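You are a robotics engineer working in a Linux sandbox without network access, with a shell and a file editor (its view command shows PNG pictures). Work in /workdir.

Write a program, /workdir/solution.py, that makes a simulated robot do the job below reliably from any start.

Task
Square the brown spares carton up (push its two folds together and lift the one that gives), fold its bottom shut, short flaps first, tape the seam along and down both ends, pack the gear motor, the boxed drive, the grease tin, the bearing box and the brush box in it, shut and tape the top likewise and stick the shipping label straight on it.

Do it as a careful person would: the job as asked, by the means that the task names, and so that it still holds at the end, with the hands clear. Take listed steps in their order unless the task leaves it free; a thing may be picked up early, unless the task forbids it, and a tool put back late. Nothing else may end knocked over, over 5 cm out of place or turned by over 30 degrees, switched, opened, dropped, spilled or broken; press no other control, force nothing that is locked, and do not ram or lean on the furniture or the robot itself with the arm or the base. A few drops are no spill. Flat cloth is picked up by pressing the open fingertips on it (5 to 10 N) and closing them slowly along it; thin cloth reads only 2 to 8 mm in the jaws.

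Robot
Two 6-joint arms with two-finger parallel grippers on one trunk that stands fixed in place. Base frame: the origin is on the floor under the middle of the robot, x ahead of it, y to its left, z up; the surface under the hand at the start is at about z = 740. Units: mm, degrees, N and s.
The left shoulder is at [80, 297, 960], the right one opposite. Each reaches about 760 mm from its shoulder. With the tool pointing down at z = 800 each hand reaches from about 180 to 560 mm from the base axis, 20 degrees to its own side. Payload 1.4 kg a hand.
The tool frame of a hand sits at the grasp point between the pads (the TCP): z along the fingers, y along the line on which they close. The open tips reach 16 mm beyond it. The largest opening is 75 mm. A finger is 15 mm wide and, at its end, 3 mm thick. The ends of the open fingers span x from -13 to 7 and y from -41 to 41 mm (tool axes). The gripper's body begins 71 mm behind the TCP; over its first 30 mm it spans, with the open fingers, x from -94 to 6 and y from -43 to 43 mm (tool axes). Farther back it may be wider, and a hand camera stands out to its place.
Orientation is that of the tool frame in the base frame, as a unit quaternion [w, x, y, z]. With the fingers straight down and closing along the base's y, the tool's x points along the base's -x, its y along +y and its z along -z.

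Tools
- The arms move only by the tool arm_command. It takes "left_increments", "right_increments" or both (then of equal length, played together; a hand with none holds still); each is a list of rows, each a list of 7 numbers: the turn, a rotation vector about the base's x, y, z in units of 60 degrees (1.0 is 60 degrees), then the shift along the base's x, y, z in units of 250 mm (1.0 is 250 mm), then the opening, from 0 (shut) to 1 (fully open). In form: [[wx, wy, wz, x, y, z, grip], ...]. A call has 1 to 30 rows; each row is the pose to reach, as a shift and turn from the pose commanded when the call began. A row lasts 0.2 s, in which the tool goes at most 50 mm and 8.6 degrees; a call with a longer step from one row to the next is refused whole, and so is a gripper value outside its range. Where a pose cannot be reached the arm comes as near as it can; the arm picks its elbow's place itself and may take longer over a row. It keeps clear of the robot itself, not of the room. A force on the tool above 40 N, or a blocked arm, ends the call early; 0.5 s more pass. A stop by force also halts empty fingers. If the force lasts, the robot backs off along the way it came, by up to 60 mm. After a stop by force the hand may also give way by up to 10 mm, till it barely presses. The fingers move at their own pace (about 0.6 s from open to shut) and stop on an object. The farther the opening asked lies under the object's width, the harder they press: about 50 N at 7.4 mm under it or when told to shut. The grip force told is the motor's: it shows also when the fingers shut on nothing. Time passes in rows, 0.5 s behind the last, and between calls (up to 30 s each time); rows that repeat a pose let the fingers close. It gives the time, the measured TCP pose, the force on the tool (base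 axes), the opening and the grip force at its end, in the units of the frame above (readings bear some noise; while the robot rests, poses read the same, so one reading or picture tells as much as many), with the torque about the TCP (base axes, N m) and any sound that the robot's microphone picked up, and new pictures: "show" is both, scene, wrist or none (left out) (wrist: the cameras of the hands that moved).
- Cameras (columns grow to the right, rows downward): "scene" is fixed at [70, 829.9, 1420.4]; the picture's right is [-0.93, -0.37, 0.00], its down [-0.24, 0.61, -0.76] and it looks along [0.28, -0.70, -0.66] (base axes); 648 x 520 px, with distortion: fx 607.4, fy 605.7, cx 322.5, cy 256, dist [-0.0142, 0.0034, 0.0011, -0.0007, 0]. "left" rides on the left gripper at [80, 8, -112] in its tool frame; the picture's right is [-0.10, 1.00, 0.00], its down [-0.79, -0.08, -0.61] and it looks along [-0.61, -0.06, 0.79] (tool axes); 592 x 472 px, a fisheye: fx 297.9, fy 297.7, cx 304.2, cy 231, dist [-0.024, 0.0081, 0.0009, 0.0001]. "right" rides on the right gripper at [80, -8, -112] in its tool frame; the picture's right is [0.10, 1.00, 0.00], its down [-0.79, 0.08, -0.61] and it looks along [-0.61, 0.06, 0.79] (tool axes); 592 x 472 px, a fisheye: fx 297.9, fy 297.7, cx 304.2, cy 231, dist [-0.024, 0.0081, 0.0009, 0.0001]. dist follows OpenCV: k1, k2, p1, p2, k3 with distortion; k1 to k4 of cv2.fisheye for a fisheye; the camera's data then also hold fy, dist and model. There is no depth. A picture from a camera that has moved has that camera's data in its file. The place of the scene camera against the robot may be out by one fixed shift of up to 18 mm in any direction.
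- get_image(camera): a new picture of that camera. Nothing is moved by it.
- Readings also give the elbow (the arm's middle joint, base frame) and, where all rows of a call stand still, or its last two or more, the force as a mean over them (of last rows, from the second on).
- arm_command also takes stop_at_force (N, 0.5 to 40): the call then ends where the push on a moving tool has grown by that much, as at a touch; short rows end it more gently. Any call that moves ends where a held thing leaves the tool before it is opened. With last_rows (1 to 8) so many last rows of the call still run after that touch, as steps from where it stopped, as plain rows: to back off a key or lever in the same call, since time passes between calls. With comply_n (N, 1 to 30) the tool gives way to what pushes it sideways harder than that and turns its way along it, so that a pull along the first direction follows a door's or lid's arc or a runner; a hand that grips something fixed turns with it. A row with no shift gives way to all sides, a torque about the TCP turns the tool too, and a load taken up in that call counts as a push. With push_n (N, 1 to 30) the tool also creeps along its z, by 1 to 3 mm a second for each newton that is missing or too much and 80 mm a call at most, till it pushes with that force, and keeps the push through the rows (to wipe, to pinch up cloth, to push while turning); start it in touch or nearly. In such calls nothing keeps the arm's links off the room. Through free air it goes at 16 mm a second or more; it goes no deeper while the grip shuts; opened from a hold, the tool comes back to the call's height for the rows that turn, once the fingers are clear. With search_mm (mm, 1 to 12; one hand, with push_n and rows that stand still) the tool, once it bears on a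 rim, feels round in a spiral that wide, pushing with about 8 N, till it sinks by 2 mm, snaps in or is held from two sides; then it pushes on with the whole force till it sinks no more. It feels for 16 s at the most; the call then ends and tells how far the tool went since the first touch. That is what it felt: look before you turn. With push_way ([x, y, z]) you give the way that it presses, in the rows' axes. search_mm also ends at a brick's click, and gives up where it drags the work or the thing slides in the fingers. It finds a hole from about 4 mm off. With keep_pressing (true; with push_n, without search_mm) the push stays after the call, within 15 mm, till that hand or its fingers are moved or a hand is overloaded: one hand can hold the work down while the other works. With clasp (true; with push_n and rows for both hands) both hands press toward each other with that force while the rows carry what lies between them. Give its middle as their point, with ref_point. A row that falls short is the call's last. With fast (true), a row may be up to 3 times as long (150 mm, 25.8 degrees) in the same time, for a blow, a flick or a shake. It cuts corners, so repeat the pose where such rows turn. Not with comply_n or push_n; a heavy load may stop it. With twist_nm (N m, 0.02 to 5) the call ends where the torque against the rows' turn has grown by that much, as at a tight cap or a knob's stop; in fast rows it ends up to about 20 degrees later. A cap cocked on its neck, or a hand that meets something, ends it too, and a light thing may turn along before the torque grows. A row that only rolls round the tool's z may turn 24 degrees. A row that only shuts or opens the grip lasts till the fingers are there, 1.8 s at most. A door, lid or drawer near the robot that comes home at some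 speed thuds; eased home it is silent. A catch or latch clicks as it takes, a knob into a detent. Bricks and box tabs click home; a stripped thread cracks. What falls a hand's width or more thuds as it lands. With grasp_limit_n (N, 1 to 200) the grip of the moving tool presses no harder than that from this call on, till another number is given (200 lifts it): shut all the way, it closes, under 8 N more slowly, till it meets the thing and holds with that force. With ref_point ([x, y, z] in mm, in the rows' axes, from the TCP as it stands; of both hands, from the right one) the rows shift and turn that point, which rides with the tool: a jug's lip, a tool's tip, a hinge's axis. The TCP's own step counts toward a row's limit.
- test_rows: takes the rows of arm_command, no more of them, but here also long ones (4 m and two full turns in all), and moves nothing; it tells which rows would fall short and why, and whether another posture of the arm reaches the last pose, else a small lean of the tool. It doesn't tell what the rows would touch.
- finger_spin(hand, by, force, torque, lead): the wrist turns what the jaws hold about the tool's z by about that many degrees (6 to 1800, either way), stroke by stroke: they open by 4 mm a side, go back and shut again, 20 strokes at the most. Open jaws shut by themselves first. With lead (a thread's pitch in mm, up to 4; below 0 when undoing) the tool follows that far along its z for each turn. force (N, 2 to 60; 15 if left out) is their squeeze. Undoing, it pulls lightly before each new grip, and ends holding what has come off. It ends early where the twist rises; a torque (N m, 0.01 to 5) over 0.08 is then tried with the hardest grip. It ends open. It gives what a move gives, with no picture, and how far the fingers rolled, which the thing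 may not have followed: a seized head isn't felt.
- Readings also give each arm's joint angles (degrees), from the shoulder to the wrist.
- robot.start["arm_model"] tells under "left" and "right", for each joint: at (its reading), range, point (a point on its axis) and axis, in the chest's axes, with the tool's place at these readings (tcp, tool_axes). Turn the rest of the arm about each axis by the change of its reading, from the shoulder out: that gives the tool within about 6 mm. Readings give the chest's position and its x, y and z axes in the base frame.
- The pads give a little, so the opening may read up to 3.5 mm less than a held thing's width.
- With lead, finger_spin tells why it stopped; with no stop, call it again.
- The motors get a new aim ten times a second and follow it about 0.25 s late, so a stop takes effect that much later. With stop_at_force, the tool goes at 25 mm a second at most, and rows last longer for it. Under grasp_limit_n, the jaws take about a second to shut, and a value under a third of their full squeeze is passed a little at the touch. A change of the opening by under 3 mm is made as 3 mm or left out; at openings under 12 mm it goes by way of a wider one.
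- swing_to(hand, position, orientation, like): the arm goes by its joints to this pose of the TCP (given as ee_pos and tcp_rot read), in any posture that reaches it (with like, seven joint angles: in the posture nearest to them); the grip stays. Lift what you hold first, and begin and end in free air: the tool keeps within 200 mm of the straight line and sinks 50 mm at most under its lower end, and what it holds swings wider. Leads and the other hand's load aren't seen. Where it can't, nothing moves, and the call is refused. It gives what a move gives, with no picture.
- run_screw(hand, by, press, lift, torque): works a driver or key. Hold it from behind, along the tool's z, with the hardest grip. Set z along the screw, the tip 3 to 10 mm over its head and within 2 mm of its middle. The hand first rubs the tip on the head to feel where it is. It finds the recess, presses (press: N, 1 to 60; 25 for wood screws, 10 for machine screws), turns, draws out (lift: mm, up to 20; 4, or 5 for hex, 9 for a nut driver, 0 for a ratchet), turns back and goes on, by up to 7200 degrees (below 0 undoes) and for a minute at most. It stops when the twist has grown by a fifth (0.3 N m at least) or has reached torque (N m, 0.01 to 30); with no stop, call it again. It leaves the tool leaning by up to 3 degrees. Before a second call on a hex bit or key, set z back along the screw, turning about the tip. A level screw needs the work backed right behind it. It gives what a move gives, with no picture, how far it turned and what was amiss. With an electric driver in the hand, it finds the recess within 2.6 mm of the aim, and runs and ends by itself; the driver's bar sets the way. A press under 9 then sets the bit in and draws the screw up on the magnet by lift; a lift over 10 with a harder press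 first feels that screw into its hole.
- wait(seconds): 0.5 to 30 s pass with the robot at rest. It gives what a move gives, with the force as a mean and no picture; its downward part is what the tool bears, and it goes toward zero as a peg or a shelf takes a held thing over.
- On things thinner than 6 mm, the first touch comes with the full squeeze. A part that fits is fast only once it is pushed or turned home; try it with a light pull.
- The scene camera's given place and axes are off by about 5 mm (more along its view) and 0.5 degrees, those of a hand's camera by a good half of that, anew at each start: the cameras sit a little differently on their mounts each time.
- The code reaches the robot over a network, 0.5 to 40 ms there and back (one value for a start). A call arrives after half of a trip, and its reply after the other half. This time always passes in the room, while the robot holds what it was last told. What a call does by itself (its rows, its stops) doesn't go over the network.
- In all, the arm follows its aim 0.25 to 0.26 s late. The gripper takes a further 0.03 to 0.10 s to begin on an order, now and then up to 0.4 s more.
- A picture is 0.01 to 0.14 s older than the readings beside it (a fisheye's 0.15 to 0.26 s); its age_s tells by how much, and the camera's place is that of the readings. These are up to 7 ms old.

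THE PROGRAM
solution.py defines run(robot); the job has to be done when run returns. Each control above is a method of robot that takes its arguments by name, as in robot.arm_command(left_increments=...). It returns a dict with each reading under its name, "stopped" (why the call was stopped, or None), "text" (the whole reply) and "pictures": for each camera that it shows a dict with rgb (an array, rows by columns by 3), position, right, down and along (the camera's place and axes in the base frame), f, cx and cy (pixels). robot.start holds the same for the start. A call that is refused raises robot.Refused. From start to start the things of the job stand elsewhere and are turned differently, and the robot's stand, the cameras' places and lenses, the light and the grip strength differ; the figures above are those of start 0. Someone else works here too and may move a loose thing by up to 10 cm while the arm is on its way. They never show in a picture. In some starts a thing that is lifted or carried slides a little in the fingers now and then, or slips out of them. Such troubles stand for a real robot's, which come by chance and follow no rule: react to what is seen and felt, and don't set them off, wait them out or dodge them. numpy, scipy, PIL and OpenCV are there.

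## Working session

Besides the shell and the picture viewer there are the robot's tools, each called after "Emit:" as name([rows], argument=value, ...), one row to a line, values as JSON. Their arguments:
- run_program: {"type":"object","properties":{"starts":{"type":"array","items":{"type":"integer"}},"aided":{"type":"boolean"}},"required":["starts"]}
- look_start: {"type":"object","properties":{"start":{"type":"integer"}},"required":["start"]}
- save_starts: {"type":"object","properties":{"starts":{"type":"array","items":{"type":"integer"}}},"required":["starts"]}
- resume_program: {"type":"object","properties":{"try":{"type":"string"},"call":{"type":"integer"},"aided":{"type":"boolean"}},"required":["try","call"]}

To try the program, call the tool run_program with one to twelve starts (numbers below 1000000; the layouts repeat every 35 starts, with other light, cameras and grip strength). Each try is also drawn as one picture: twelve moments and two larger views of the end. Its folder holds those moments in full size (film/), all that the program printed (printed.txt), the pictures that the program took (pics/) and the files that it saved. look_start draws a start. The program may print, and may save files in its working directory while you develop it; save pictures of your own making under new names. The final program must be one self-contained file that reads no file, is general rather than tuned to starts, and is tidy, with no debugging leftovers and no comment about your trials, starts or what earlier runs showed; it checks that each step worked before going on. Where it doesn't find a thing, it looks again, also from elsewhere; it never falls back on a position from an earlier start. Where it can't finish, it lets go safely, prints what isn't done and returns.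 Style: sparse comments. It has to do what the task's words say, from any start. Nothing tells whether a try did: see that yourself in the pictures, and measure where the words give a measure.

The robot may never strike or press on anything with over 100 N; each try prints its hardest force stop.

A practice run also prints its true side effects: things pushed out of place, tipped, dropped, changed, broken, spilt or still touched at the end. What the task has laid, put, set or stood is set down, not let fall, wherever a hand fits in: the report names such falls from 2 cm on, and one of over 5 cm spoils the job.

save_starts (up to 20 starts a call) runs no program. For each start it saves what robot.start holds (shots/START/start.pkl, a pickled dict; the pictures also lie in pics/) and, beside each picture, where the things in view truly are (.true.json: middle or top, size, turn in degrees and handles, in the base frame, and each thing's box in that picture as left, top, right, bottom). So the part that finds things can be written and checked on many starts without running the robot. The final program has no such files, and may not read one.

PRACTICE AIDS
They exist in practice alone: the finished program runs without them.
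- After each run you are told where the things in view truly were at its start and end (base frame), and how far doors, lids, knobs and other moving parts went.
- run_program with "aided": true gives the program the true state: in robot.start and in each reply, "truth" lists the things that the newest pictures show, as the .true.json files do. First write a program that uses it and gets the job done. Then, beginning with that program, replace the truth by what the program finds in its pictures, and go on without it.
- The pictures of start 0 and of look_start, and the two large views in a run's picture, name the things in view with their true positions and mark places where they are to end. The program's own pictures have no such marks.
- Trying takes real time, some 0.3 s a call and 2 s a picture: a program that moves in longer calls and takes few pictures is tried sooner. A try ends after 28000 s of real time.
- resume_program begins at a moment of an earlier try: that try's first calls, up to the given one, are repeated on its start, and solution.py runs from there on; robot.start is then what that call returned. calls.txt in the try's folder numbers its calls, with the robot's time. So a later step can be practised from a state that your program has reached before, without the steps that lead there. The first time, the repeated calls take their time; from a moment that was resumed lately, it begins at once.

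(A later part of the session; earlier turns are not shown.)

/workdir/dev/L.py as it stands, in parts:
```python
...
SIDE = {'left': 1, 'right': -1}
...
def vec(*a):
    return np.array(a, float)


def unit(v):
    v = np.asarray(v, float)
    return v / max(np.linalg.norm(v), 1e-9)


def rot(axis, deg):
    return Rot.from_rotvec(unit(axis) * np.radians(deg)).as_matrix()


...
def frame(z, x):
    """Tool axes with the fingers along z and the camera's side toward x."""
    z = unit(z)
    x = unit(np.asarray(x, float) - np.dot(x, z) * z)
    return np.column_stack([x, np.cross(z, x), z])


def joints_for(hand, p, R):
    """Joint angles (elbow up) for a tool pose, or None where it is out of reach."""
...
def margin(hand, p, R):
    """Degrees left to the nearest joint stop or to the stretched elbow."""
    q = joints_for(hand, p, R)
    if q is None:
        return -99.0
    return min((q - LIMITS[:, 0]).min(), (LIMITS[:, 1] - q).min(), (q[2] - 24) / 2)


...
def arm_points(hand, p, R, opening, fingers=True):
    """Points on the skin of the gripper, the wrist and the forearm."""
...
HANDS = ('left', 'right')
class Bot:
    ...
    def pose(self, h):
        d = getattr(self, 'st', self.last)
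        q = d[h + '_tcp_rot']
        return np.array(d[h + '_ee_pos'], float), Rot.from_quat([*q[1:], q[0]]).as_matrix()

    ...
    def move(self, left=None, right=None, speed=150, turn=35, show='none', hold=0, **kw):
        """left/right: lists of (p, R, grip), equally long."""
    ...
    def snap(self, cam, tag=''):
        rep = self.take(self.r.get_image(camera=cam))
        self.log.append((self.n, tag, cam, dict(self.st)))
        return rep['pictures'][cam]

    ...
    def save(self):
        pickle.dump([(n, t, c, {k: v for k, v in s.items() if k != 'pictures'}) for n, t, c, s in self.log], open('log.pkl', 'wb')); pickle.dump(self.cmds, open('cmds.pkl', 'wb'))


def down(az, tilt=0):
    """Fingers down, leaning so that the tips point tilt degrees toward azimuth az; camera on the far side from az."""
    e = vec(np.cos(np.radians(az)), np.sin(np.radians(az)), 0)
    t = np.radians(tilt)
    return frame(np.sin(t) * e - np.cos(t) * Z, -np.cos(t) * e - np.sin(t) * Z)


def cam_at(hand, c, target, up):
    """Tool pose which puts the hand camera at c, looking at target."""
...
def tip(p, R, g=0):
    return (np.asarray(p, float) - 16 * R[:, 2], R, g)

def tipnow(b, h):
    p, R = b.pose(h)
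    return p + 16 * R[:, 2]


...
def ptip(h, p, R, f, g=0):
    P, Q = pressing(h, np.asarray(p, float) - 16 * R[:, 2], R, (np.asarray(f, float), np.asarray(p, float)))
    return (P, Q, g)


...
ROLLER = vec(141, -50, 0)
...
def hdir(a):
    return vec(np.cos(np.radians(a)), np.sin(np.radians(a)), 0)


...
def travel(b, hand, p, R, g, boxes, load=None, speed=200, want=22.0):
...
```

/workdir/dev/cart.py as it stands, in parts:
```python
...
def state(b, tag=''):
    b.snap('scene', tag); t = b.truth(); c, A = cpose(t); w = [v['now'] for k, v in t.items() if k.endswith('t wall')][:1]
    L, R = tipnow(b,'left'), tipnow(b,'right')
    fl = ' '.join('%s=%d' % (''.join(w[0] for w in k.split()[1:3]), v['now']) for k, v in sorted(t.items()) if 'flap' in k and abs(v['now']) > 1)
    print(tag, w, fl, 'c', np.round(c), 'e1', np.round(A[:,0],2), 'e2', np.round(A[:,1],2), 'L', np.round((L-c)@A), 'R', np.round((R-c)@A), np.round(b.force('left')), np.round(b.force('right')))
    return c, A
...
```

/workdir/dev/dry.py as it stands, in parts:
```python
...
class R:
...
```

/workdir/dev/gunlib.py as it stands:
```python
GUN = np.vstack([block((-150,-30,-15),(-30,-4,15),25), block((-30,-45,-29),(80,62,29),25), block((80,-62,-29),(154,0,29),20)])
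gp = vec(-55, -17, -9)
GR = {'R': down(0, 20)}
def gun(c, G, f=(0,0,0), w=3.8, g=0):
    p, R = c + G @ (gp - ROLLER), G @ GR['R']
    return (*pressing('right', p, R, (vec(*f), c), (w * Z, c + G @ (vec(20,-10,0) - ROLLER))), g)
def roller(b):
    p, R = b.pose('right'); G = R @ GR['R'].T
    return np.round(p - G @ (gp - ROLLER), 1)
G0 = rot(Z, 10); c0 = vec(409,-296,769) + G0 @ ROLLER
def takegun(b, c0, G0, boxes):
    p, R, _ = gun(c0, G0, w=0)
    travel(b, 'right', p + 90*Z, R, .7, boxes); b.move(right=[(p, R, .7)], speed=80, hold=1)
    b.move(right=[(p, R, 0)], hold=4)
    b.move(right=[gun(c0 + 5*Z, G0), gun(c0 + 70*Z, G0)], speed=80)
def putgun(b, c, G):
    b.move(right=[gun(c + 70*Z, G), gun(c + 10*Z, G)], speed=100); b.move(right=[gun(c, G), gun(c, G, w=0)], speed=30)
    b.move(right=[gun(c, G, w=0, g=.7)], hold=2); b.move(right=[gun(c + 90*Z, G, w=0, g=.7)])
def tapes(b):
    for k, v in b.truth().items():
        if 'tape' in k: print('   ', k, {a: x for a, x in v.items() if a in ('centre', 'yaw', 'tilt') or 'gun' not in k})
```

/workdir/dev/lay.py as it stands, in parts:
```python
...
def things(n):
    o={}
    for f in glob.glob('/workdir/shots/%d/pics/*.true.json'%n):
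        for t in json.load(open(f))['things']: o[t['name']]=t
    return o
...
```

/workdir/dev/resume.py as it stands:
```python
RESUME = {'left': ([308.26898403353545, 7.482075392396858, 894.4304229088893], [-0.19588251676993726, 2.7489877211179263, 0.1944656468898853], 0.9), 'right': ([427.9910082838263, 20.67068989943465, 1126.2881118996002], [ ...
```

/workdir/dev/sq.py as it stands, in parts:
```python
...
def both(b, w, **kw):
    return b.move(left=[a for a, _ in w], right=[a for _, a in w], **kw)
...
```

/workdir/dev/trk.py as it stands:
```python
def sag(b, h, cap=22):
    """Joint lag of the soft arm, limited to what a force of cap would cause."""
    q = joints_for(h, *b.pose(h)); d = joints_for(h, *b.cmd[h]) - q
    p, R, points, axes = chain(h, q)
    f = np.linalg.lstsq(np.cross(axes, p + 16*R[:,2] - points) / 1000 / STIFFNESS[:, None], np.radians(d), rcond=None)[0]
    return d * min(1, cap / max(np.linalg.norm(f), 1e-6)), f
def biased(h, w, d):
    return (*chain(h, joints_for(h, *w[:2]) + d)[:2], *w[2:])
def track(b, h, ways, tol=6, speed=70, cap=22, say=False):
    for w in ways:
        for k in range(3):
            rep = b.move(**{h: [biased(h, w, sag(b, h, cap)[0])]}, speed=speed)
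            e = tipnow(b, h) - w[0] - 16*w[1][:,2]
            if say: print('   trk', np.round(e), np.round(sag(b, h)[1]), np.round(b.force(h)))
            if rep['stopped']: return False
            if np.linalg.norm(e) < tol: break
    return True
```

View /tmp/m.png

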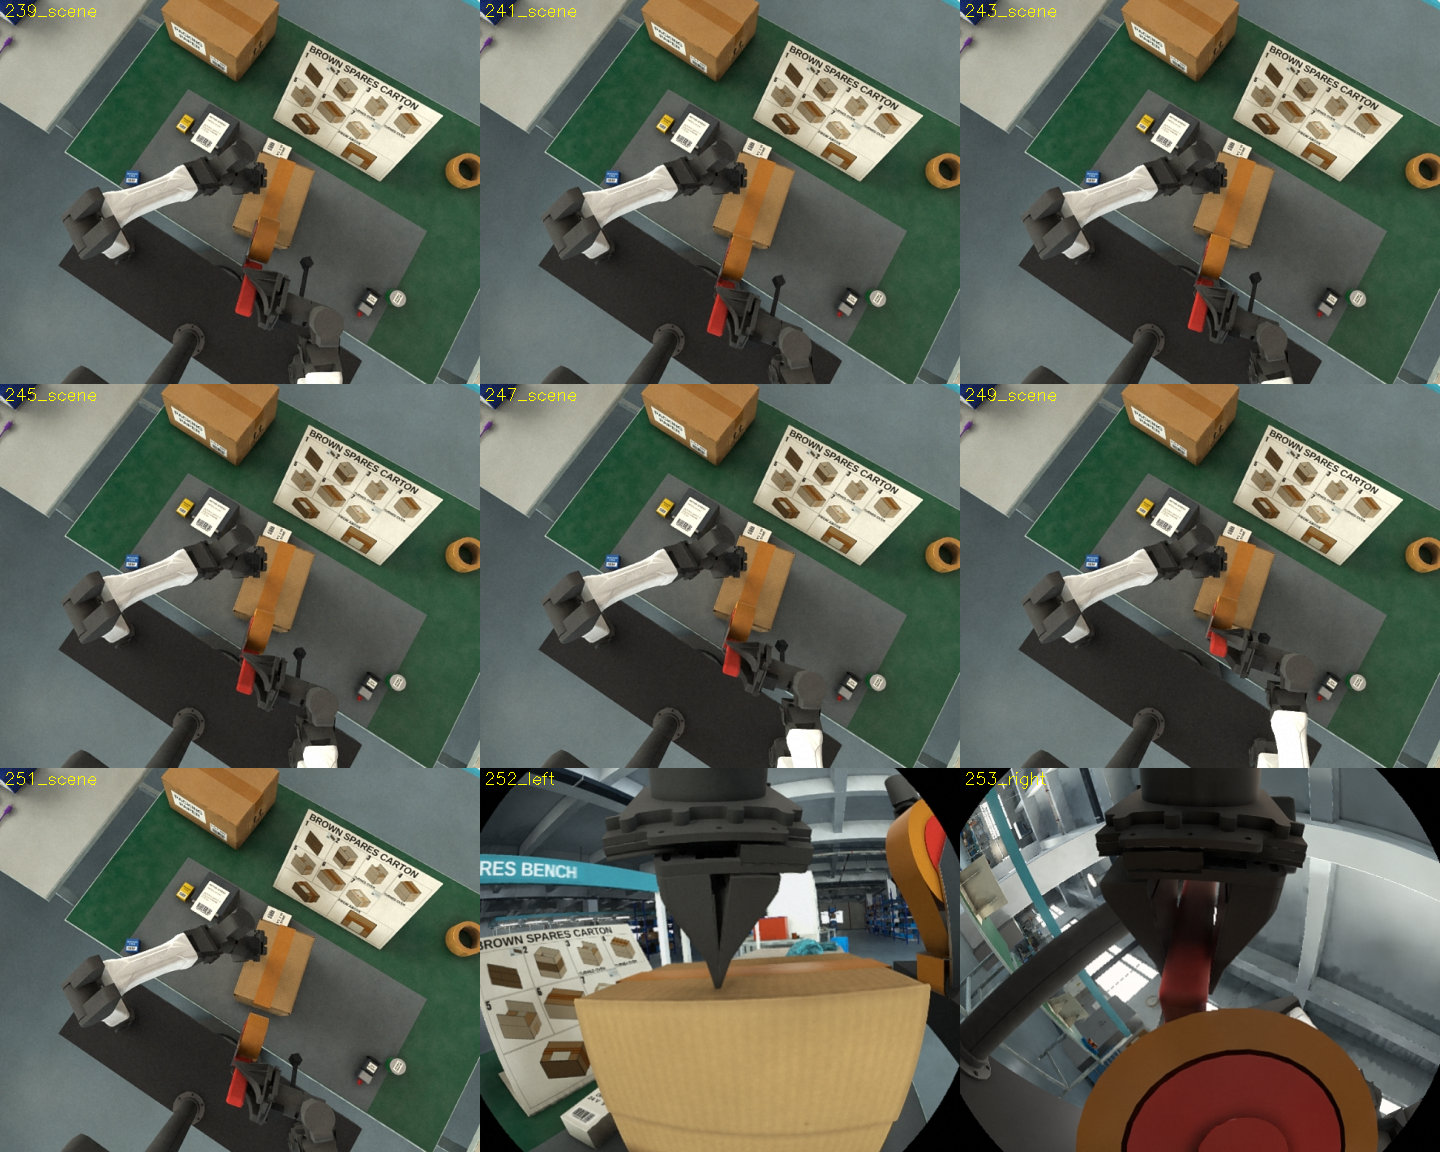

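```bash
cd /workdir; python3 - <<'E'
import cv2,numpy as np
o=[]
for n in ('243','245','247','249','251'):
    im=cv2.imread('runs/046_start5/pics/%s_scene.png'%n)[190:400,290:450]
    o.append(cv2.resize(im,None,fx=2.2,fy=2.2,interpolation=cv2.INTER_CUBIC))
cv2.imwrite('/tmp/m.png',np.hstack(o))
E
grep -n ">>" runs/046_start5/printed.txt; ls runs/046_start5/film
```

```text
00_377s.png
01_379s.png
02_379s.png
03_381s.png
04_393s.png
05_397s.png
06_402s.png
07_404s.png
08_406s.png
09_407s.png
10_411s.png
11_411s.png
```

View /tmp/m.png

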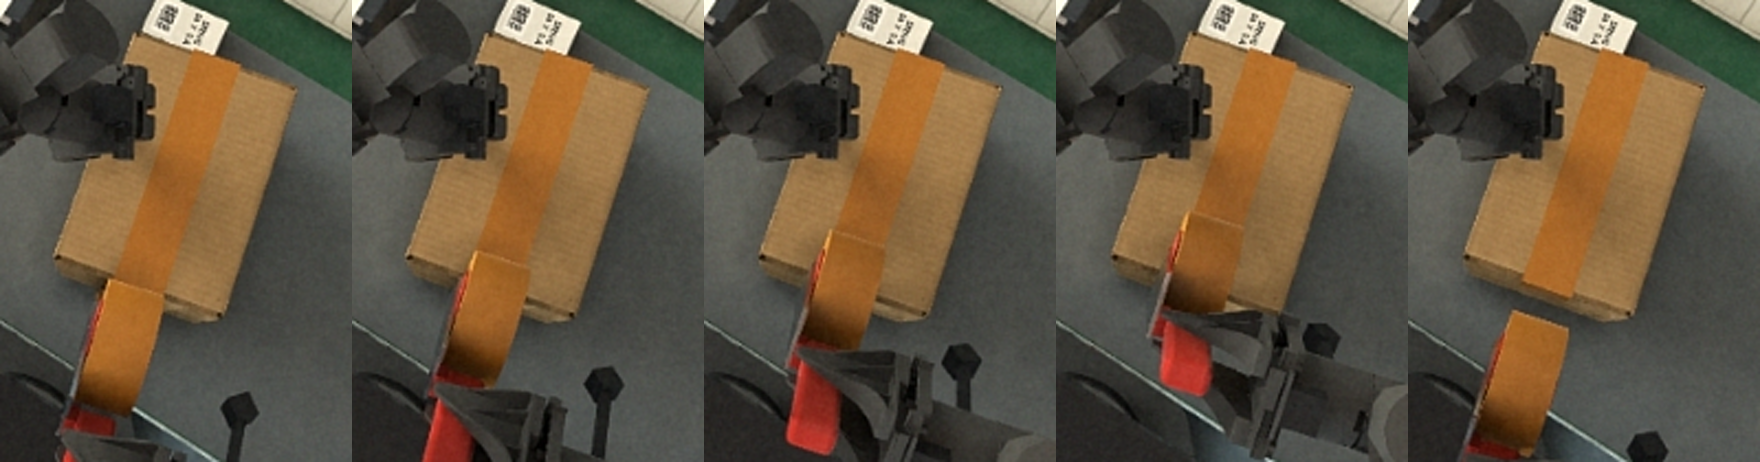

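View /workdir/runs/046_start5/film.png

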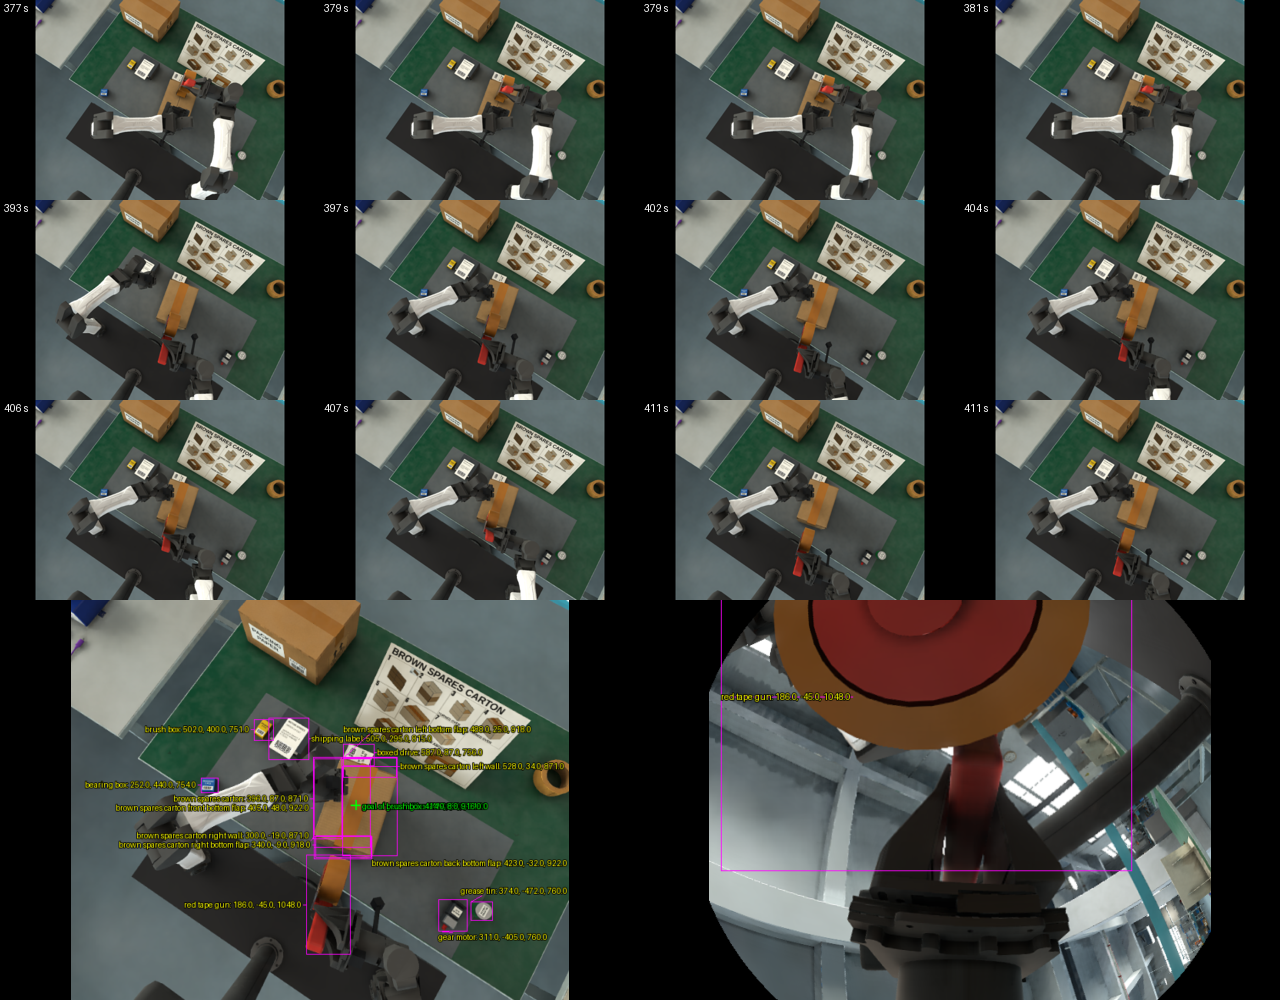

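```bash
cd /workdir/dev
cat mk.sh rs.py dry.py optl.py fold.py; cat > s8.py <<'E'
import sys
from L import *
from scipy.optimize import differential_evolution as de
def flipR(h, v, th, psi, a):
    s = SIDE[h]; R = rot(v, th + psi) @ frame(-s*v, -Z)
    return R @ rot(Y, a)
def score(x, h, c, az, sgn, show=False):
    u = hdir(az); v = np.cross(Z, u); s = SIDE[h]; out = []
    for th, z in ((0,870),(0,935),(45,935),(90,935),(135,935),(180,900),(180,795)):
        a = np.interp(th, [0,90,180], x[1:4]); R = flipR(h, v, sgn*th, x[0], a)
        T = vec(*c, z) + s*83.5*v; p = T - 16*R[:,2]
        m = margin(h, p, R); P = arm_points(h, p, R, 50)
        far = ((P - p) @ R[:,2]) < -20
        out.append((m, P[:,2].min() - 740, (s*(P[far] - T) @ v).min() - 5))
        if show: print(th, z, np.round(out[-1]), np.round(joints_for(h,p,R)))
    o = np.array(out); return -min(o[:,0].min(), o[:,1].min()*.6, o[:,2].min()) - .01*o[:,0].mean() + .002*np.abs(x[1:]).sum()
if __name__ == '__main__':
  for h, c, az in (('left',(414,8),12), ('right',(400,0),-15), ('right',(490,0),-15), ('right',(350,0),-15), ('right',(400,0),-30)):
    for sgn in (1,-1):
        r = de(score, [(-180,180),(-45,45),(-45,45),(-45,45)], args=(h,c,az,sgn), popsize=8, maxiter=18, seed=0, polish=False)
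        print(h, c, az, sgn, np.round(r.x), round(-r.fun,1))
E
time python3 s8.py
```

```text
#!/bin/bash
cd /workdir/dev; cat kin.py shape.py lib0.py plan.py "$@" > ../solution.py; python3 -m py_compile ../solution.py; cat kin.py shape.py lib0.py plan.py sq.py cart.py > L.py
#!/usr/bin/env python3
# rs.py RUN TAG [k]: writes resume.py for the k-th snapshot with that tag, prints the call number
import sys,glob,pickle
d=glob.glob('/workdir/runs/%s*'%sys.argv[1])[0]; L=pickle.load(open(d+'/log.pkl','rb')); C=pickle.load(open(d+'/cmds.pkl','rb'))
e=[l for l in L if l[1]==sys.argv[2]][int(sys.argv[3]) if len(sys.argv)>3 else -1]; t=e[3]['time_s']
c=[x for x in C if x[0]<=t+1e-6]
open('/workdir/dev/resume.py','w').write('RESUME = %r\n'%(c[-1][1] if c else {}))
pickle.dump(e[3],open('/tmp/resume_state.pkl','wb'))
print(d.split('/')[-1],'call',[l.split()[0] for l in open(d+'/calls.txt') if abs(float(l.split()[1])-t)<.06 and 'get_image' in l][-1])
# dry run of solution.py with an ideal robot: dry.py RUN (starts from the last logged state of that run)
import sys,pickle,json,glob,numpy as np,importlib.util
from scipy.spatial.transform import Rotation as Rot
if sys.argv[1:]==['r']: st=pickle.load(open('/tmp/resume_state.pkl','rb'))
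elif len(sys.argv)>1:
    st=dict(pickle.load(open(glob.glob('/workdir/runs/%s*/log.pkl'%sys.argv[1])[0],'rb'))[int(sys.argv[2]) if len(sys.argv)>2 else -1][3])
else:
    st=pickle.load(open('/workdir/shots/5/start.pkl','rb')); st['truth']=json.load(open('/workdir/shots/5/pics/000_scene.true.json'))['things']
class R:
    Refused=RuntimeError
    def __init__(s):
        s.start=dict(st); s.s=dict(s.start); s.s['text']=''; s.s['stopped']=None; s.s['pictures']=dict(scene=0,left=0,right=0)
    def arm_command(s,**k):
        for h in('left','right'):
            r=k.get(h+'_increments')
            if r:
                A=np.vstack([np.zeros(7),r]); assert len(r)<=30
                assert np.linalg.norm(np.diff(A[:,3:6],axis=0),axis=1).max()*250<=50
                r=r[-1]; q=s.s[h+'_tcp_rot']; Q=(Rot.from_rotvec(np.radians(60)*np.array(r[:3]))*Rot.from_quat([*q[1:],q[0]])).as_quat()
                s.s[h+'_tcp_rot']=[Q[3],*Q[:3]]; s.s[h+'_ee_pos']=list(np.array(s.s[h+'_ee_pos'])+250*np.array(r[3:6])); s.s[h+'_opening']=75*r[6]; n=len(A)
        s.s['time_s']+=n*.2+.3
        return dict(s.s)
    def get_image(s,camera): return dict(s.s)
    def wait(s,seconds): return dict(s.s)
sp=importlib.util.spec_from_file_location('sol','/workdir/solution.py'); m=importlib.util.module_from_spec(sp); sp.loader.exec_module(m)
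import os; os.chdir('/tmp'); m.RESUME={}; m.run(R())
from scipy.optimize import differential_evolution as de
def clear(h,p,R,op,boxes,skip=-14):
    P=arm_points(h,p,R,op); loc=(P-p)@R; keep=loc[:,2]<skip; P=P[keep]; w=np.clip((16-loc[keep,2])/60,.3,1)
    C, A, H = (np.array(v) for v in zip(*boxes))
    d = np.abs((P[None] - C[:, None]) @ A) - H[:, None]
    return float(((np.linalg.norm(np.maximum(d, 0), axis=2) + np.minimum(d.max(2), 0))/w).min())
def best(f,bounds,it=25,seed=0,pop=8):
    r=de(lambda x:-min(f(x))-.02*sum(np.minimum(f.last,40)),bounds,maxiter=it,popsize=pop,seed=seed,polish=False,tol=0)
    return np.round(r.x).astype(int).tolist(),np.round(f(r.x)).astype(int).tolist()
def keep(f):
    def g(x):
        g.last=f(x); return g.last
    return g
ORI=[(-180,180),(0,75),(-180,180)]
def solve(h,c,u,H,k,base,end,extra=(),al=(-40,40)):
    n=flap_axes(c,u,H,k)[1]; idx=1+2*('u+','u-','v+','v-').index(k)
    PB={a:panels(c,u,H,{**base,k:a})+list(extra) for a in (0,8,18,30,45,60,75,90,115,135)}
    def ev(R,R2,al,sel):
        P=[s for s in cam_path(c,u,H,k,R,R2,end,al) if s[3] in sel]
        m=min(margin(h,T-16*Q[:,2],Q) for T,Q,f,a in P)
        if m<-5: return m-50,0
        return m,min(min(clear(h,T-16*Q[:,2],Q,0,[B for i,B in enumerate(PB.get(a,PB[60])) if i!=idx]),10+clear(h,T-16*Q[:,2],Q,0,[PB.get(a,PB[60])[idx]],-55)) for T,Q,f,a in P)
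    @keep
    def f(x):
        R=side(*x[:3]); s,L,_=roof(R,n)
        if abs(s-33)>6: return [-200-abs(s-31),0]
        return list(ev(R,R,x[3],(0,45)))
    x,r=best(f,ORI+[al],20)
    R=side(*x[:3])
    @keep
    def g(y):
        R2=side(*y); d=np.degrees(np.linalg.norm(rotvec(R2@R.T)))
        return list(ev(R,R2,x[3],(75,90,135)))+[70-d]
    return x,r,round(roof(R,n)[0]),best(g,[(x[0]-90,x[0]+90),(0,60),(x[2]-90,x[2]+90)],12)
def other_boxes(b, h):
    o = 'right' if h == 'left' else 'left'
    return [(c, A, d + 12) for c, A, d in arm_boxes(o, *b.pose(o), b.st[o + '_opening'])]
def autofold(b, h, c, u, H, k, base, end, watch=False, al=(-40,40)):
    x, r, s, (y, r2) = solve(h, c, u, H, k, base, end, other_boxes(b, h), al); print(k, h, x, r, s, y, r2)
    return fold1(b, h, c, u, H, k, side(*x[:3]), side(*y), end, base, x[3], watch)
def roof(R, n):
    """Slope (degrees from level) and length of the fingers' underside as it rises along n."""
    P = np.array([(x, s*y, -30) for x in (7, -50) for s in (1, -1) for y in (17,)]) - np.array([(x, s*3, 16) for x in (7, -7) for s in (1, -1) for y in (17,)])
    P = P @ R.T; a = np.degrees(np.arctan2(P[:,2], P @ n)); k = np.argmin(a)
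    return a[k], np.hypot(P[k,2], P[k] @ n), vec((7,7,-7,-7)[k], (3,-3,3,-3)[k], 16)
def cam_path(c, u, H, name, R, R2, end, along=0):
    """The fingers' sloping underside cams the flap inward, then the tips press it down."""
    p, n, _ = flap_axes(c, u, H, name)
    p = p + along*(np.cross(Z, u) if name[0] == 'u' else u)
    way = lambda a: np.sin(np.radians(a))*n + np.cos(np.radians(a))*Z
    slope, _, corner = roof(R, n); w = way(90 - slope); out = []
    for a, s, f in [(0,20,0), (8,21,5), (18,23,7), (30,25,7), (45,26,6), (90 - slope,24,5)]:
        out.append((p + 80*way(a) + 2*way(a - 90) - s*w - R @ (corner - 16*Z), R, -f*way(-20), a))
    for a, d in ((75, 52), (90, 48), (115, 50), (135, 58)):
        if a <= end: out.append((p + d*way(a) + 3*way(a - 90), slerp(R, R2, min(1, (a - 60)/55)), -8*Z, a))
    return out
def fold1(b, h, c, u, H, name, R, R2, end, base, along=0, watch=True):
    P = cam_path(c, u, H, name, R, R2, end, along); n = flap_axes(c, u, H, name)[1]
    travel(b, h, *tip(P[0][0] - 15*n + 6*Z, R), panels(c, u, H, base))
    W = [ptip(h, T, R, f) for T, R, f, a in P]
    if watch:
        b.move(**{h: W[:3]}, speed=50); state(b, name + ' 18')
        b.move(**{h: W[3:6]}, speed=50); state(b, name + ' 60')
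        b.move(**{h: W[6:]}, speed=60, hold=2); state(b, name + ' end')
    else:
        b.move(**{h: W}, speed=60, hold=2)
    return P, n
def unfold(b, h, P, n):
    T, R = P[-1][:2]
    w = [tip(T + 18*n + 14*Z, R), tip(P[7][0] + 22*n + 3*Z, P[7][1])] if len(P) > 8 else []
    b.move(**{h: w + [tip(P[5][0] + 5*n + 10*Z, P[5][1]), tip(P[5][0] + 45*Z, P[5][1])]}, speed=100)
left (414, 8) 12 1 [-35.  13.  22. -40.] 4.1
left (414, 8) 12 -1 [ 39.  21.  23. -45.] 3.1
right (400, 0) -15 1 [-44.  16.  33. -37.] -0.8
right (400, 0) -15 -1 [ 82.  18.  34. -17.] -3.2
right (490, 0) -15 1 [-45.  15.  21. -45.] 5.5
right (490, 0) -15 -1 [ 48.  25.  20. -45.] 0.8
right (350, 0) -15 1 [-29.  16.  -0. -39.] -6.4
right (350, 0) -15 -1 [151. -40.  -1.  27.] -6.3
right (400, 0) -30 1 [-47.  24.  36. -41.] -12.6
right (400, 0) -30 -1 [132. -28.  36.  31.] -8.2
real	0m34.937s
user	0m34.705s
sys	0m0.129s
```

```bash
cd /workdir/dev; python3 - <<'E'
from s8 import *
score([-44,16,33,-37],'right',(400,0),-15,1,True)
score([82,18,34,-17],'right',(400,0),-15,-1,True)
score([-35,13,22,-40],'left',(414,8),12,1,True)
E
python3 - <<'E'
import sys; sys.path.insert(0,'/workdir/dev')
from lay import things
import numpy as np
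for n in range(35):
    T={t['name']:t for t in things(n)}
    c=T['brown spares carton']; x0,y0=c['centre'][:2]
    s='%2d c=(%d,%d) %d |'%(n,x0,y0,c['yaw'])
    for k,a in (('red tape gun','gun'),('gear motor','mo'),('grease tin','tin'),('boxed drive','dr'),('bearing box','be'),('brush box','br'),('label feeder','fe')):
        t=T.get(k)
        s+=' %s(%d,%d,%d)'%(a,t['centre'][0],t['centre'][1],t['yaw']) if t else ' %s-'%a
    print(s)
E
```

```text
0 870 [ 9. 63. 22.] [ 20.  22. 163. -79.  47. -56.]
0 935 [ 15. 128.  22.] [ 20.  -3. 160. -51.  47. -56.]
45 935 [ 36. 147.  14.] [ 15.  -0. 134.  -0.  38. -35.]
90 935 [ 20. 161.   0.] [ 10.  29.  95.  55.  22. -38.]
135 935 [ -1. 143.  36.] [  6.  34. 144. -89.  23.  91.]
180 900 [  3. 104.  24.] [ 17.  10. 160. -50.  63. 115.]
180 795 [ 2. -1. 24.] [ 17.  49. 156. -86.  63. 115.]
0 870 [ 2. 83. 20.] [  6.  43. 124. -40.   4.  46.]
0 935 [  2. 148.  20.] [  6.  30. 124. -27.   4.  46.]
45 935 [ 20. 146.  12.] [ 10.  18. 112.  28.  22. -27.]
90 935 [ 44. 171.  -2.] [ 21.  -4. 131.   8.  51. -42.]
135 935 [ 12. 122.  29.] [ 17.   9. 163. -73.  39. -60.]
180 900 [ -3. 102.  33.] [   7.   34.  149.  -70.    6. -121.]
180 795 [-3. -3. 33.] [   7.   64.  139.  -90.    6. -121.]
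0 870 [20. 53. 25.] [ 12.  22. 155. -68.  34. -52.]
0 935 [ 23. 118.  25.] [ 12.   2. 152. -45.  34. -52.]
45 935 [ 23. 126.  21.] [  9.   9. 128.  -1.  25. -32.]
90 935 [ 10. 144.  16.] [  6.  34.  95.  52.  12. -34.]
135 935 [  4. 132.  35.] [  4.  34. 143. -84.  25.  97.]
180 900 [  4. 112.  19.] [ 12.   8. 150. -30.  57. 114.]
180 795 [ 4.  7. 19.] [ 12.  40. 151. -62.  57. 114.]Traceback (most recent call last):
  File "<stdin>", line 5, in <module>
TypeError: string indices must be integers, not 'str'
```

```bash
cd /workdir/dev; python3 - <<'E'
from lay import things
import numpy as np
for n in range(35):
    T=things(n)
    g=lambda k:[v for kk,v in T.items() if kk==k or kk.endswith(k)]
    c=g('carton')[0]; x0,y0=c['centre'][:2]
    s='%2d c(%d,%d,%d)'%(n,x0,y0,c['yaw'])
    for k,a in (('tape gun','gun'),('gear motor','mo'),('grease tin','tin'),('boxed drive','dr'),('bearing box','be'),('brush box','br'),('label feeder','fe')):
        t=g(k); t=t[0] if t else None
        s+=' %s(%d,%d,%d)'%(a,t['centre'][0],t['centre'][1],t['yaw']) if t else ' %s-'%a
    print(s)
E
```

```text
 0 c(306,88,-78) gun(453,-222,10) mo(311,-376,22) tin(425,-377,178) dr(294,433,-154) be(464,373,94) br(532,153,51) fe(581,334,-98)
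 1 c(391,66,-86) gun(509,-275,25) mo(335,-458,-75) tin(477,-464,87) dr(310,331,-178) be(414,459,63) br(475,320,-141) fe(640,282,-102)
 2 c(523,211,-109) gun(604,-129,4) mo(473,-277,7) tin(566,-283,164) dr(522,407,80) be(577,588,179) br(393,453,-47) fe-Traceback (most recent call last):
  File "<stdin>", line 6, in <module>
IndexError: list index out of range
```

```bash
cd /workdir/dev; cat lay.py; python3 - <<'E'
from lay import things
import numpy as np
for n in range(35):
    T=things(n)
    g=lambda k:[v for kk,v in T.items() if kk==k or kk.endswith(k)]
    s='%2d'%n
    for k,a in (('carton','c'),('tape gun','g'),('gear motor','mo'),('grease tin','tin'),('boxed drive','dr'),('bearing box','be'),('brush box','br'),('label feeder','fe')):
        t=g(k); t=t[0] if t else None
        s+=' %s(%d,%d,%d)'%(a,t['centre'][0],t['centre'][1],t['yaw']) if t else ' %s-'%a
    print(s)
E
```

```text
import json,glob,cv2,numpy as np
def things(n):
    o={}
    for f in glob.glob('/workdir/shots/%d/pics/*.true.json'%n):
        for t in json.load(open(f))['things']: o[t['name']]=t
    return o
if __name__=='__main__':
    ims=[]
    for n in range(35):
        T=things(n); im=np.full((170,280,3),255,np.uint8)
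        P=lambda p:(int(140-p[1]*.2),int(175-p[0]*.2))
        def rect(c,s,yaw,col):
            a=np.radians(yaw); e=np.array([np.cos(a),np.sin(a)]); m=np.array([-e[1],e[0]])
            cv2.polylines(im,[np.array([P(np.array(c[:2])+i*e*s[0]/2+j*m*s[1]/2) for i,j in((1,1),(1,-1),(-1,-1),(-1,1))])],True,col,1)
        for k,t in T.items():
            if k=='brown spares carton':
                a=np.radians(t['yaw']); rect(np.array(t['centre'][:2])+80*np.array([np.cos(a),np.sin(a)]),(390,261),t['yaw'],(0,90,160))
            elif 'carton' not in k and 'size' in t and k!='shipping label':
                rect(t['centre'],t['size'],t['yaw'],(0,0,255) if 'gun' in k else (0,0,0) if 'feed' in k else (0,160,0))
        for s in(1,-1): cv2.circle(im,P((60,300*s)),3,(255,0,0),-1)
        cv2.drawMarker(im,P((400,0)),(255,0,255),0,8)
        c=json.load(open('/workdir/shots/%d/pics/000_scene.json'%n))
        cv2.putText(im,'%d %s'%(n,np.round(np.array(c['position'])/10).astype(int)),(2,12),0,.4,(0,0,0),1); im[-1]=0; im[:,-1]=0
        ims.append(im)
    cv2.imwrite('/tmp/m.png',np.vstack([np.hstack(ims[i:i+5]) for i in range(0,35,5)]))
 0 c(306,88,-78) g(453,-222,10) mo(311,-376,22) tin(425,-377,178) dr(294,433,-154) be(464,373,94) br(532,153,51) fe(581,334,-98)
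 1 c(391,66,-86) g(509,-275,25) mo(335,-458,-75) tin(477,-464,87) dr(310,331,-178) be(414,459,63) br(475,320,-141) fe(640,282,-102)
 2 c(523,211,-109) g(604,-129,4) mo(473,-277,7) tin(566,-283,164) dr(522,407,80) be(577,588,179) br(393,453,-47) fe-
 3 c- g(509,-196,10) mo(365,-367,75) tin(607,-336,38) dr(359,504,76) be(502,378,21) br(404,419,16) fe(631,395,-90)
 4 c(485,80,-90) g(509,-296,10) mo(432,-445,63) tin(615,-428,2) dr(483,433,19) be(488,323,118) br(681,168,-39) fe-
 5 c(385,80,-90) g(409,-296,10) mo(311,-405,-94) tin(374,-472,178) dr(587,87,-173) be(252,440,-60) br(502,400,-91) fe(531,295,-90)
 6 c- g(409,-296,10) mo(311,-405,-94) tin(509,-427,-96) dr(362,272,123) be(326,384,-171) br(443,428,85) fe(531,295,-90)
 7 c(321,17,-93) g(465,-347,2) mo(269,-492,179) tin(568,-505,53) dr(405,271,-11) be(302,240,55) br(352,368,55) fe(555,244,-79)
 8 c(488,54,-67) g(579,-295,9) mo(438,-447,-79) tin(668,-451,-133) dr(416,347,94) be(459,238,-150) br(562,355,91) fe-
 9 c(535,180,-90) g(559,-196,10) mo(477,-348,-40) tin(641,-350,135) dr(480,353,50) be(518,530,-102) br(398,492,-9) fe-
10 c(485,130,-90) g(509,-246,10) mo(547,-428,8) tin(415,-430,8) dr(455,317,-110) be(344,483,-127) br(437,407,62) fe-
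11 c(453,119,-77) g(482,-255,3) mo(336,-418,79) tin(464,-408,76) dr(350,323,-147) be(624,452,-142) br(486,303,138) fe-
12 c- g(509,-296,10) mo(627,-464,-111) tin(448,-432,-71) dr(474,256,-61) be(381,302,-34) br(472,411,165) fe-
13 c(435,30,-90) g(459,-346,10) mo(345,-478,-80) tin(563,-484,57) dr(335,216,-87) be(395,381,145) br(440,295,152) fe(581,245,-90)
14 c(496,77,-76) g- mo(456,-458,71) tin(556,-458,124) dr(471,452,-70) be(394,270,76) br(450,348,-126) fe-
15 c(407,61,-74) g(469,-275,20) mo(325,-432,97) tin(549,-444,41) dr(335,272,136) be(424,396,-97) br(462,249,-53) fe(643,288,-104)
16 c(435,130,-90) g- mo(392,-408,-58) tin(510,-429,-61) dr(354,391,95) be(428,328,93) br(653,195,-176) fe(581,345,-90)
17 c(385,130,-90) g(409,-246,10) mo(291,-410,-160) tin(505,-374,90) dr(247,332,-85) be(337,423,-114) br(382,298,50) fe(531,345,-90)
18 c(481,161,-79) g- mo(503,-325,-117) tin(700,-330,-8) dr(421,431,-117) be(578,506,84) br(410,330,-99) fe-
19 c(424,161,-58) g- mo(350,-342,-167) tin(567,-318,1) dr(331,400,-97) be(313,481,170) br(438,381,-83) fe-
20 c(435,80,-90) g- mo(335,-447,-76) tin(577,-440,135) dr(480,402,-178) be(293,429,-146) br(391,398,-76) fe-
21 c(435,130,-90) g(459,-246,10) mo(304,-435,-26) tin(412,-387,21) dr(390,434,72) be(291,469,177) br(305,401,-180) fe(581,345,-90)
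22 c(535,230,-90) g(559,-146,10) mo(487,-280,-73) tin(630,-320,54) dr(466,597,-87) be(389,377,67) br(576,435,-7) fe-
23 c(487,29,-83) g(595,-312,10) mo(445,-523,-39) tin(613,-500,-171) dr(498,221,78) be(410,301,46) br(579,310,-175) fe-
24 c(471,66,-77) g- mo(411,-506,72) tin(680,-482,7) dr(477,282,35) be(386,318,-28) br(661,385,134) fe-
25 c(364,26,-88) g(391,-319,11) mo(300,-485,-133) tin(470,-502,-81) dr(384,309,-97) be(348,196,-38) br(258,231,-135) fe(550,288,-94)
26 c(535,230,-90) g(559,-146,10) mo(472,-304,21) tin(624,-316,-110) dr(536,426,103) be(391,428,0) br(463,574,5) fe-
27 c- g(483,-181,2) mo(299,-298,-94) tin(481,-295,94) dr(268,367,-82) be(418,417,-94) br(322,447,178) fe(535,432,-89)
28 c- g- mo(421,-401,102) tin(608,-392,-59) dr(406,328,150) be(440,490,55) br(526,435,34) fe-
29 c(466,157,-75) g- mo(368,-357,124) tin(606,-351,78) dr(481,469,130) be(404,352,-82) br(352,473,-19) fe(635,327,-79)
30 c- g- mo(371,-494,81) tin(549,-508,45) dr(366,186,-91) be(426,277,90) br(367,367,-102) fe-
31 c(503,111,-115) g(571,-181,12) mo(359,-311,-174) tin(563,-363,-63) dr(617,448,78) be(531,370,18) br(470,479,-139) fe-
32 c(435,80,-90) g(459,-296,10) mo(316,-451,-117) tin(477,-477,160) dr(319,286,107) be(383,430,29) br(633,106,-129) fe-
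33 c(513,-16,-105) g(616,-340,12) mo(513,-511,74) tin(665,-492,-134) dr(564,284,-159) be(472,215,128) br(449,301,34) fe-
34 c(535,180,-90) g(559,-196,10) mo(421,-355,143) tin(645,-342,39) dr(409,507,177) be(560,350,101) br(389,387,-148) fe-
```

```bash
cd /workdir/dev; cat > s8.py <<'E'
import sys
from L import *
from scipy.optimize import differential_evolution as de
def flipR(h, v, th, psi, a):
    s = SIDE[h]; R = rot(v, th + psi) @ frame(-s*v, -Z)
    return R @ rot(Y, a)
def score(x, h, c, az, sgn, plan, show=False):
    u = hdir(az); v = np.cross(Z, u); s = SIDE[h]; out = []; T1 = plan[-1][0]
    for th, z in plan:
        a = np.interp(th, [0,T1/2,T1], x[1:4]); R = flipR(h, v, sgn*th, x[0], a)
        T = vec(*c, z) + s*83.5*v; p = T - 16*R[:,2]
        m = margin(h, p, R); P = arm_points(h, p, R, 50)
        far = ((P - p) @ R[:,2]) < -20
        out.append((m, P[:,2].min() - 740, (s*(P[far] - T) @ v).min() - 5))
        if show: print(th, z, np.round(out[-1]), np.round(joints_for(h,p,R)))
    o = np.array(out); return -min(o[:,0].min(), o[:,1].min(), o[:,2].min()*1.5) - .01*o[:,0].mean() + .002*np.abs(x[1:]).sum()
PL = dict(a140=((0,870),(0,930),(35,930),(70,930),(105,930),(140,900),(140,800)), q1=((0,870),(0,930),(45,930),(90,930),(90,858)), q2=((0,858),(0,900),(45,900),(90,900),(90,800)))
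if __name__ == '__main__':
 for k, plan in PL.items():
  for h, c, az in (('right',(400,0),-15), ('right',(490,0),-15), ('right',(350,0),-15),('left',(400,0),-15)):
    for sgn in (1,-1):
        r = de(score, [(-180,180),(-45,45),(-45,45),(-45,45)], args=(h,c,az,sgn,plan), popsize=8, maxiter=18, seed=0, polish=False)
        print(k, h, c, az, sgn, np.round(r.x), round(-r.fun,1))
E
time python3 s8.py
```

```text
a140 right (400, 0) -15 1 [  1.  33.   7. -36.] 0.4
a140 right (400, 0) -15 -1 [ 12.   4.  15. -45.] -0.0
a140 right (490, 0) -15 1 [ -9.  25.  -1. -44.] 7.2
a140 right (490, 0) -15 -1 [118. -22.  25.  27.] 12.9
a140 right (350, 0) -15 1 [-54.  33.  21.  19.] 0.8
a140 right (350, 0) -15 -1 [ 39.  23.  29. -18.] -11.1
a140 left (400, 0) -15 1 [ 81. -24. -27. -21.] -17.6
a140 left (400, 0) -15 -1 [-138.  -15.  -13.  -20.] -21.8
q1 right (400, 0) -15 1 [-39.  26.  10.   9.] 13.9
q1 right (400, 0) -15 -1 [122. -44.   8.  24.] 8.7
q1 right (490, 0) -15 1 [-54.  23.   7.  25.] 19.6
q1 right (490, 0) -15 -1 [36. 24. 23. 25.] 18.6
q1 right (350, 0) -15 1 [-23.  25.  20.  11.] 10.7
q1 right (350, 0) -15 -1 [73. 11. 30. 17.] 9.5
q1 left (400, 0) -15 1 [ 97. -26. -26. -35.] 12.9
q1 left (400, 0) -15 -1 [10. 31. 29. 15.] 4.4
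q2 right (400, 0) -15 1 [-38.  27.  18.  27.] 14.3
q2 right (400, 0) -15 -1 [-23.  31.  32. -39.] 4.2
q2 right (490, 0) -15 1 [-41.  21.  14.  27.] 15.8
q2 right (490, 0) -15 -1 [47.  4.  8. 28.] 15.2
q2 right (350, 0) -15 1 [-26.  29.  24.  29.] 10.2
q2 right (350, 0) -15 -1 [-20.  28.  33. -44.] -0.9
q2 left (400, 0) -15 1 [100. -27. -42. -39.] 15.2
q2 left (400, 0) -15 -1 [-165.  -21.  -31.  -40.] 5.6
real	1m22.850s
user	1m14.001s
sys	0m0.166s
```

```bash
cd /workdir/dev; ./rs.py 046 away; cat > flip.py <<'E'
def flip(b, c, u, F=9, watch=True):
    v = np.cross(Z, u); P0 = vec(c[0], c[1], 740) - 60*u
    Rs = {h: frame(np.sin(1.08)*(-SIDE[h]*v*np.cos(.26) + u*np.sin(.26)) - np.cos(1.08)*Z, -u) for h in HANDS}
    def at(s, z, f=F, dn=0, out=0):
        return tuple(ptip(h, P0 + s*u + z*Z + SIDE[h]*(83.5 + out)*v, Rs[h], -SIDE[h]*f*v - dn*Z) for h in HANDS)
    box = [(vec(c[0], c[1], 832), np.column_stack([u, v, Z]), vec(119, 84, 93))]
    w = at(0, 125, 0, 0, 40)
    for h, t in zip(HANDS, w): travel(b, h, *t, box)
    both(b, [at(0, 107, 0, 0, 15), at(0, 107, 0, 0, 2)], speed=60); both(b, [at(0, 107, F)], speed=30, hold=1)
    def see(tag):
        if watch: state(b, tag)
    see('clasp')
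    both(b, [at(0, 150, F, -.3), at(0, 190, F, -.3)], speed=50); see('lift')
    both(b, [at(30, 203, F, .5), at(60, 205, F, 1), at(100, 198, F, 1)], speed=50); see('dead')
    both(b, [at(130, 178, F, 1)], speed=50); see('lying')
    both(b, [at(120, 186, F, -.3), at(-40, 186, F, -.3)], speed=70); see('back')
    both(b, [at(-10, 187, F, 1), at(30, 192, F, 1.2), at(80, 180, F, 1.2)], speed=50); see('dead2')
    both(b, [at(110, 150, F, .5), at(120, 100, F, 0), at(120, 78, F, .5)], speed=50); see('down')
    both(b, [at(120, 78, 0, 0, 3), at(120, 85, 0, 0, 45)], speed=50)
    return state(b, 'free')
E
cat > e22.py <<'E'
def run(robot):
    b = Bot(robot); H = 925; GR['R'] = down(180, 0)
    c, A = state(b); u = -unit(A[:,0]*[1,1,0]); v = np.cross(Z, u); c[2] = 0
    box = [(c + 830*Z, np.column_stack([u, v, Z]), vec(119, 84, 95))]
    T = tipnow(b, 'left'); R = b.pose('left')[1]
    b.move(left=[tip(T + 15*Z, R), tip(T + 50*Z + 60*v, R)], speed=80)
    G1 = rot(Z, -45); c1 = vec(285,-215,760) + G1 @ (ROLLER - gp)
    travel(b, 'right', *gun(c1 + 90*Z, G1), box, (GUN - gp) @ GR['R']); putgun(b, c1, G1); state(b, 'parked'); tapes(b)
    b.move(right=[(b.cmd['right'][0] + vec(0,-60,90), b.cmd['right'][1])])
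    p, R = cam_at('left', c - 250*u + 60*v + 960*Z, c - 118*u + 900*Z, Z); print(margin('left', p, R))
    b.snap('left'); b.snap('right')
    flip(b, c, u); b.save()
E
./mk.sh sq.py cart.py trk.py gunlib.py flip.py resume.py e22.py; python3 dry.py r | grep -v "^ *red" | cut -c1-150
```

```text
046_start5 call 208
 [89.8] bb=90 fb=90 lb=90 rb=90 c [414.   8. 871.] e1 [-0.97 -0.22 -0.  ] e2 [ 0. -0. -1.] L [-15. -53. -58.] R [ 277. -222.  -28.] [ 1.  0. 13.] [ 0.
parked [89.8] bb=90 fb=90 lb=90 rb=90 c [414.   8. 871.] e1 [-0.97 -0.22 -0.  ] e2 [ 0. -0. -1.] L [ -15. -103. -118.] R [175.  38. 188.] [ 1.  0. 13.
!! REACH right 3 4 [ 285. -275.  940.] [  16.14091049  -14.92516471  126.61338494   68.31177976   90.
 -118.85908951]
42.013130016434914
clasp [89.8] bb=90 fb=90 lb=90 rb=90 c [414.   8. 871.] e1 [-0.97 -0.22 -0.  ] e2 [ 0. -0. -1.] L [ 61.   5. -69.] R [72. 12. 63.] [ 1.  0. 13.] [ 0. 
lift [89.8] bb=90 fb=90 lb=90 rb=90 c [414.   8. 871.] e1 [-0.97 -0.22 -0.  ] e2 [ 0. -0. -1.] L [ 63. -78. -70.] R [ 72. -72.  63.] [ 1.  0. 13.] [ 0
dead [89.8] bb=90 fb=90 lb=90 rb=90 c [414.   8. 871.] e1 [-0.97 -0.22 -0.  ] e2 [ 0. -0. -1.] L [-30. -76. -67.] R [-26. -73.  56.] [ 1.  0. 13.] [ 0
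lying [89.8] bb=90 fb=90 lb=90 rb=90 c [414.   8. 871.] e1 [-0.97 -0.22 -0.  ] e2 [ 0. -0. -1.] L [-58. -56. -65.] R [-56. -53.  53.] [ 1.  0. 13.] [ 
back [89.8] bb=90 fb=90 lb=90 rb=90 c [414.   8. 871.] e1 [-0.97 -0.22 -0.  ] e2 [ 0. -0. -1.] L [101. -77. -70.] R [111. -68.  66.] [ 1.  0. 13.] [ 0
dead2 [89.8] bb=90 fb=90 lb=90 rb=90 c [414.   8. 871.] e1 [-0.97 -0.22 -0.  ] e2 [ 0. -0. -1.] L [-11. -58. -69.] R [ -6. -54.  58.] [ 1.  0. 13.] [ 
down [89.8] bb=90 fb=90 lb=90 rb=90 c [414.   8. 871.] e1 [-0.97 -0.22 -0.  ] e2 [ 0. -0. -1.] L [-51.  40. -65.] R [-45.  45.  53.] [ 1.  0. 13.] [ 0
free [89.8] bb=90 fb=90 lb=90 rb=90 c [414.   8. 871.] e1 [-0.97 -0.22 -0.  ] e2 [ 0. -0. -1.] L [ -60.   46. -129.] R [-60.  46. 128.] [ 1.  0. 13.] 
```

```bash
cd /workdir/dev; sed -i "s/b.move(right=\[(b.cmd\['right'\]\[0\] + vec(0,-60,90), b.cmd\['right'\]\[1\])\])/b.move(right=[(b.cmd['right'][0] + vec(20,-20,70), rot(Z,-20) @ b.cmd['right'][1])])/; s/b.snap('left'); b.snap('right')/travel(b, 'left', p, R, 0, box); b.snap('left')/" e22.py; ./mk.sh sq.py cart.py trk.py gunlib.py flip.py resume.py e22.py; python3 dry.py r | grep "!!"
```

```text
!! route left 4 58 -5 0.3
!! route left 4 -5 37 1.0
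```

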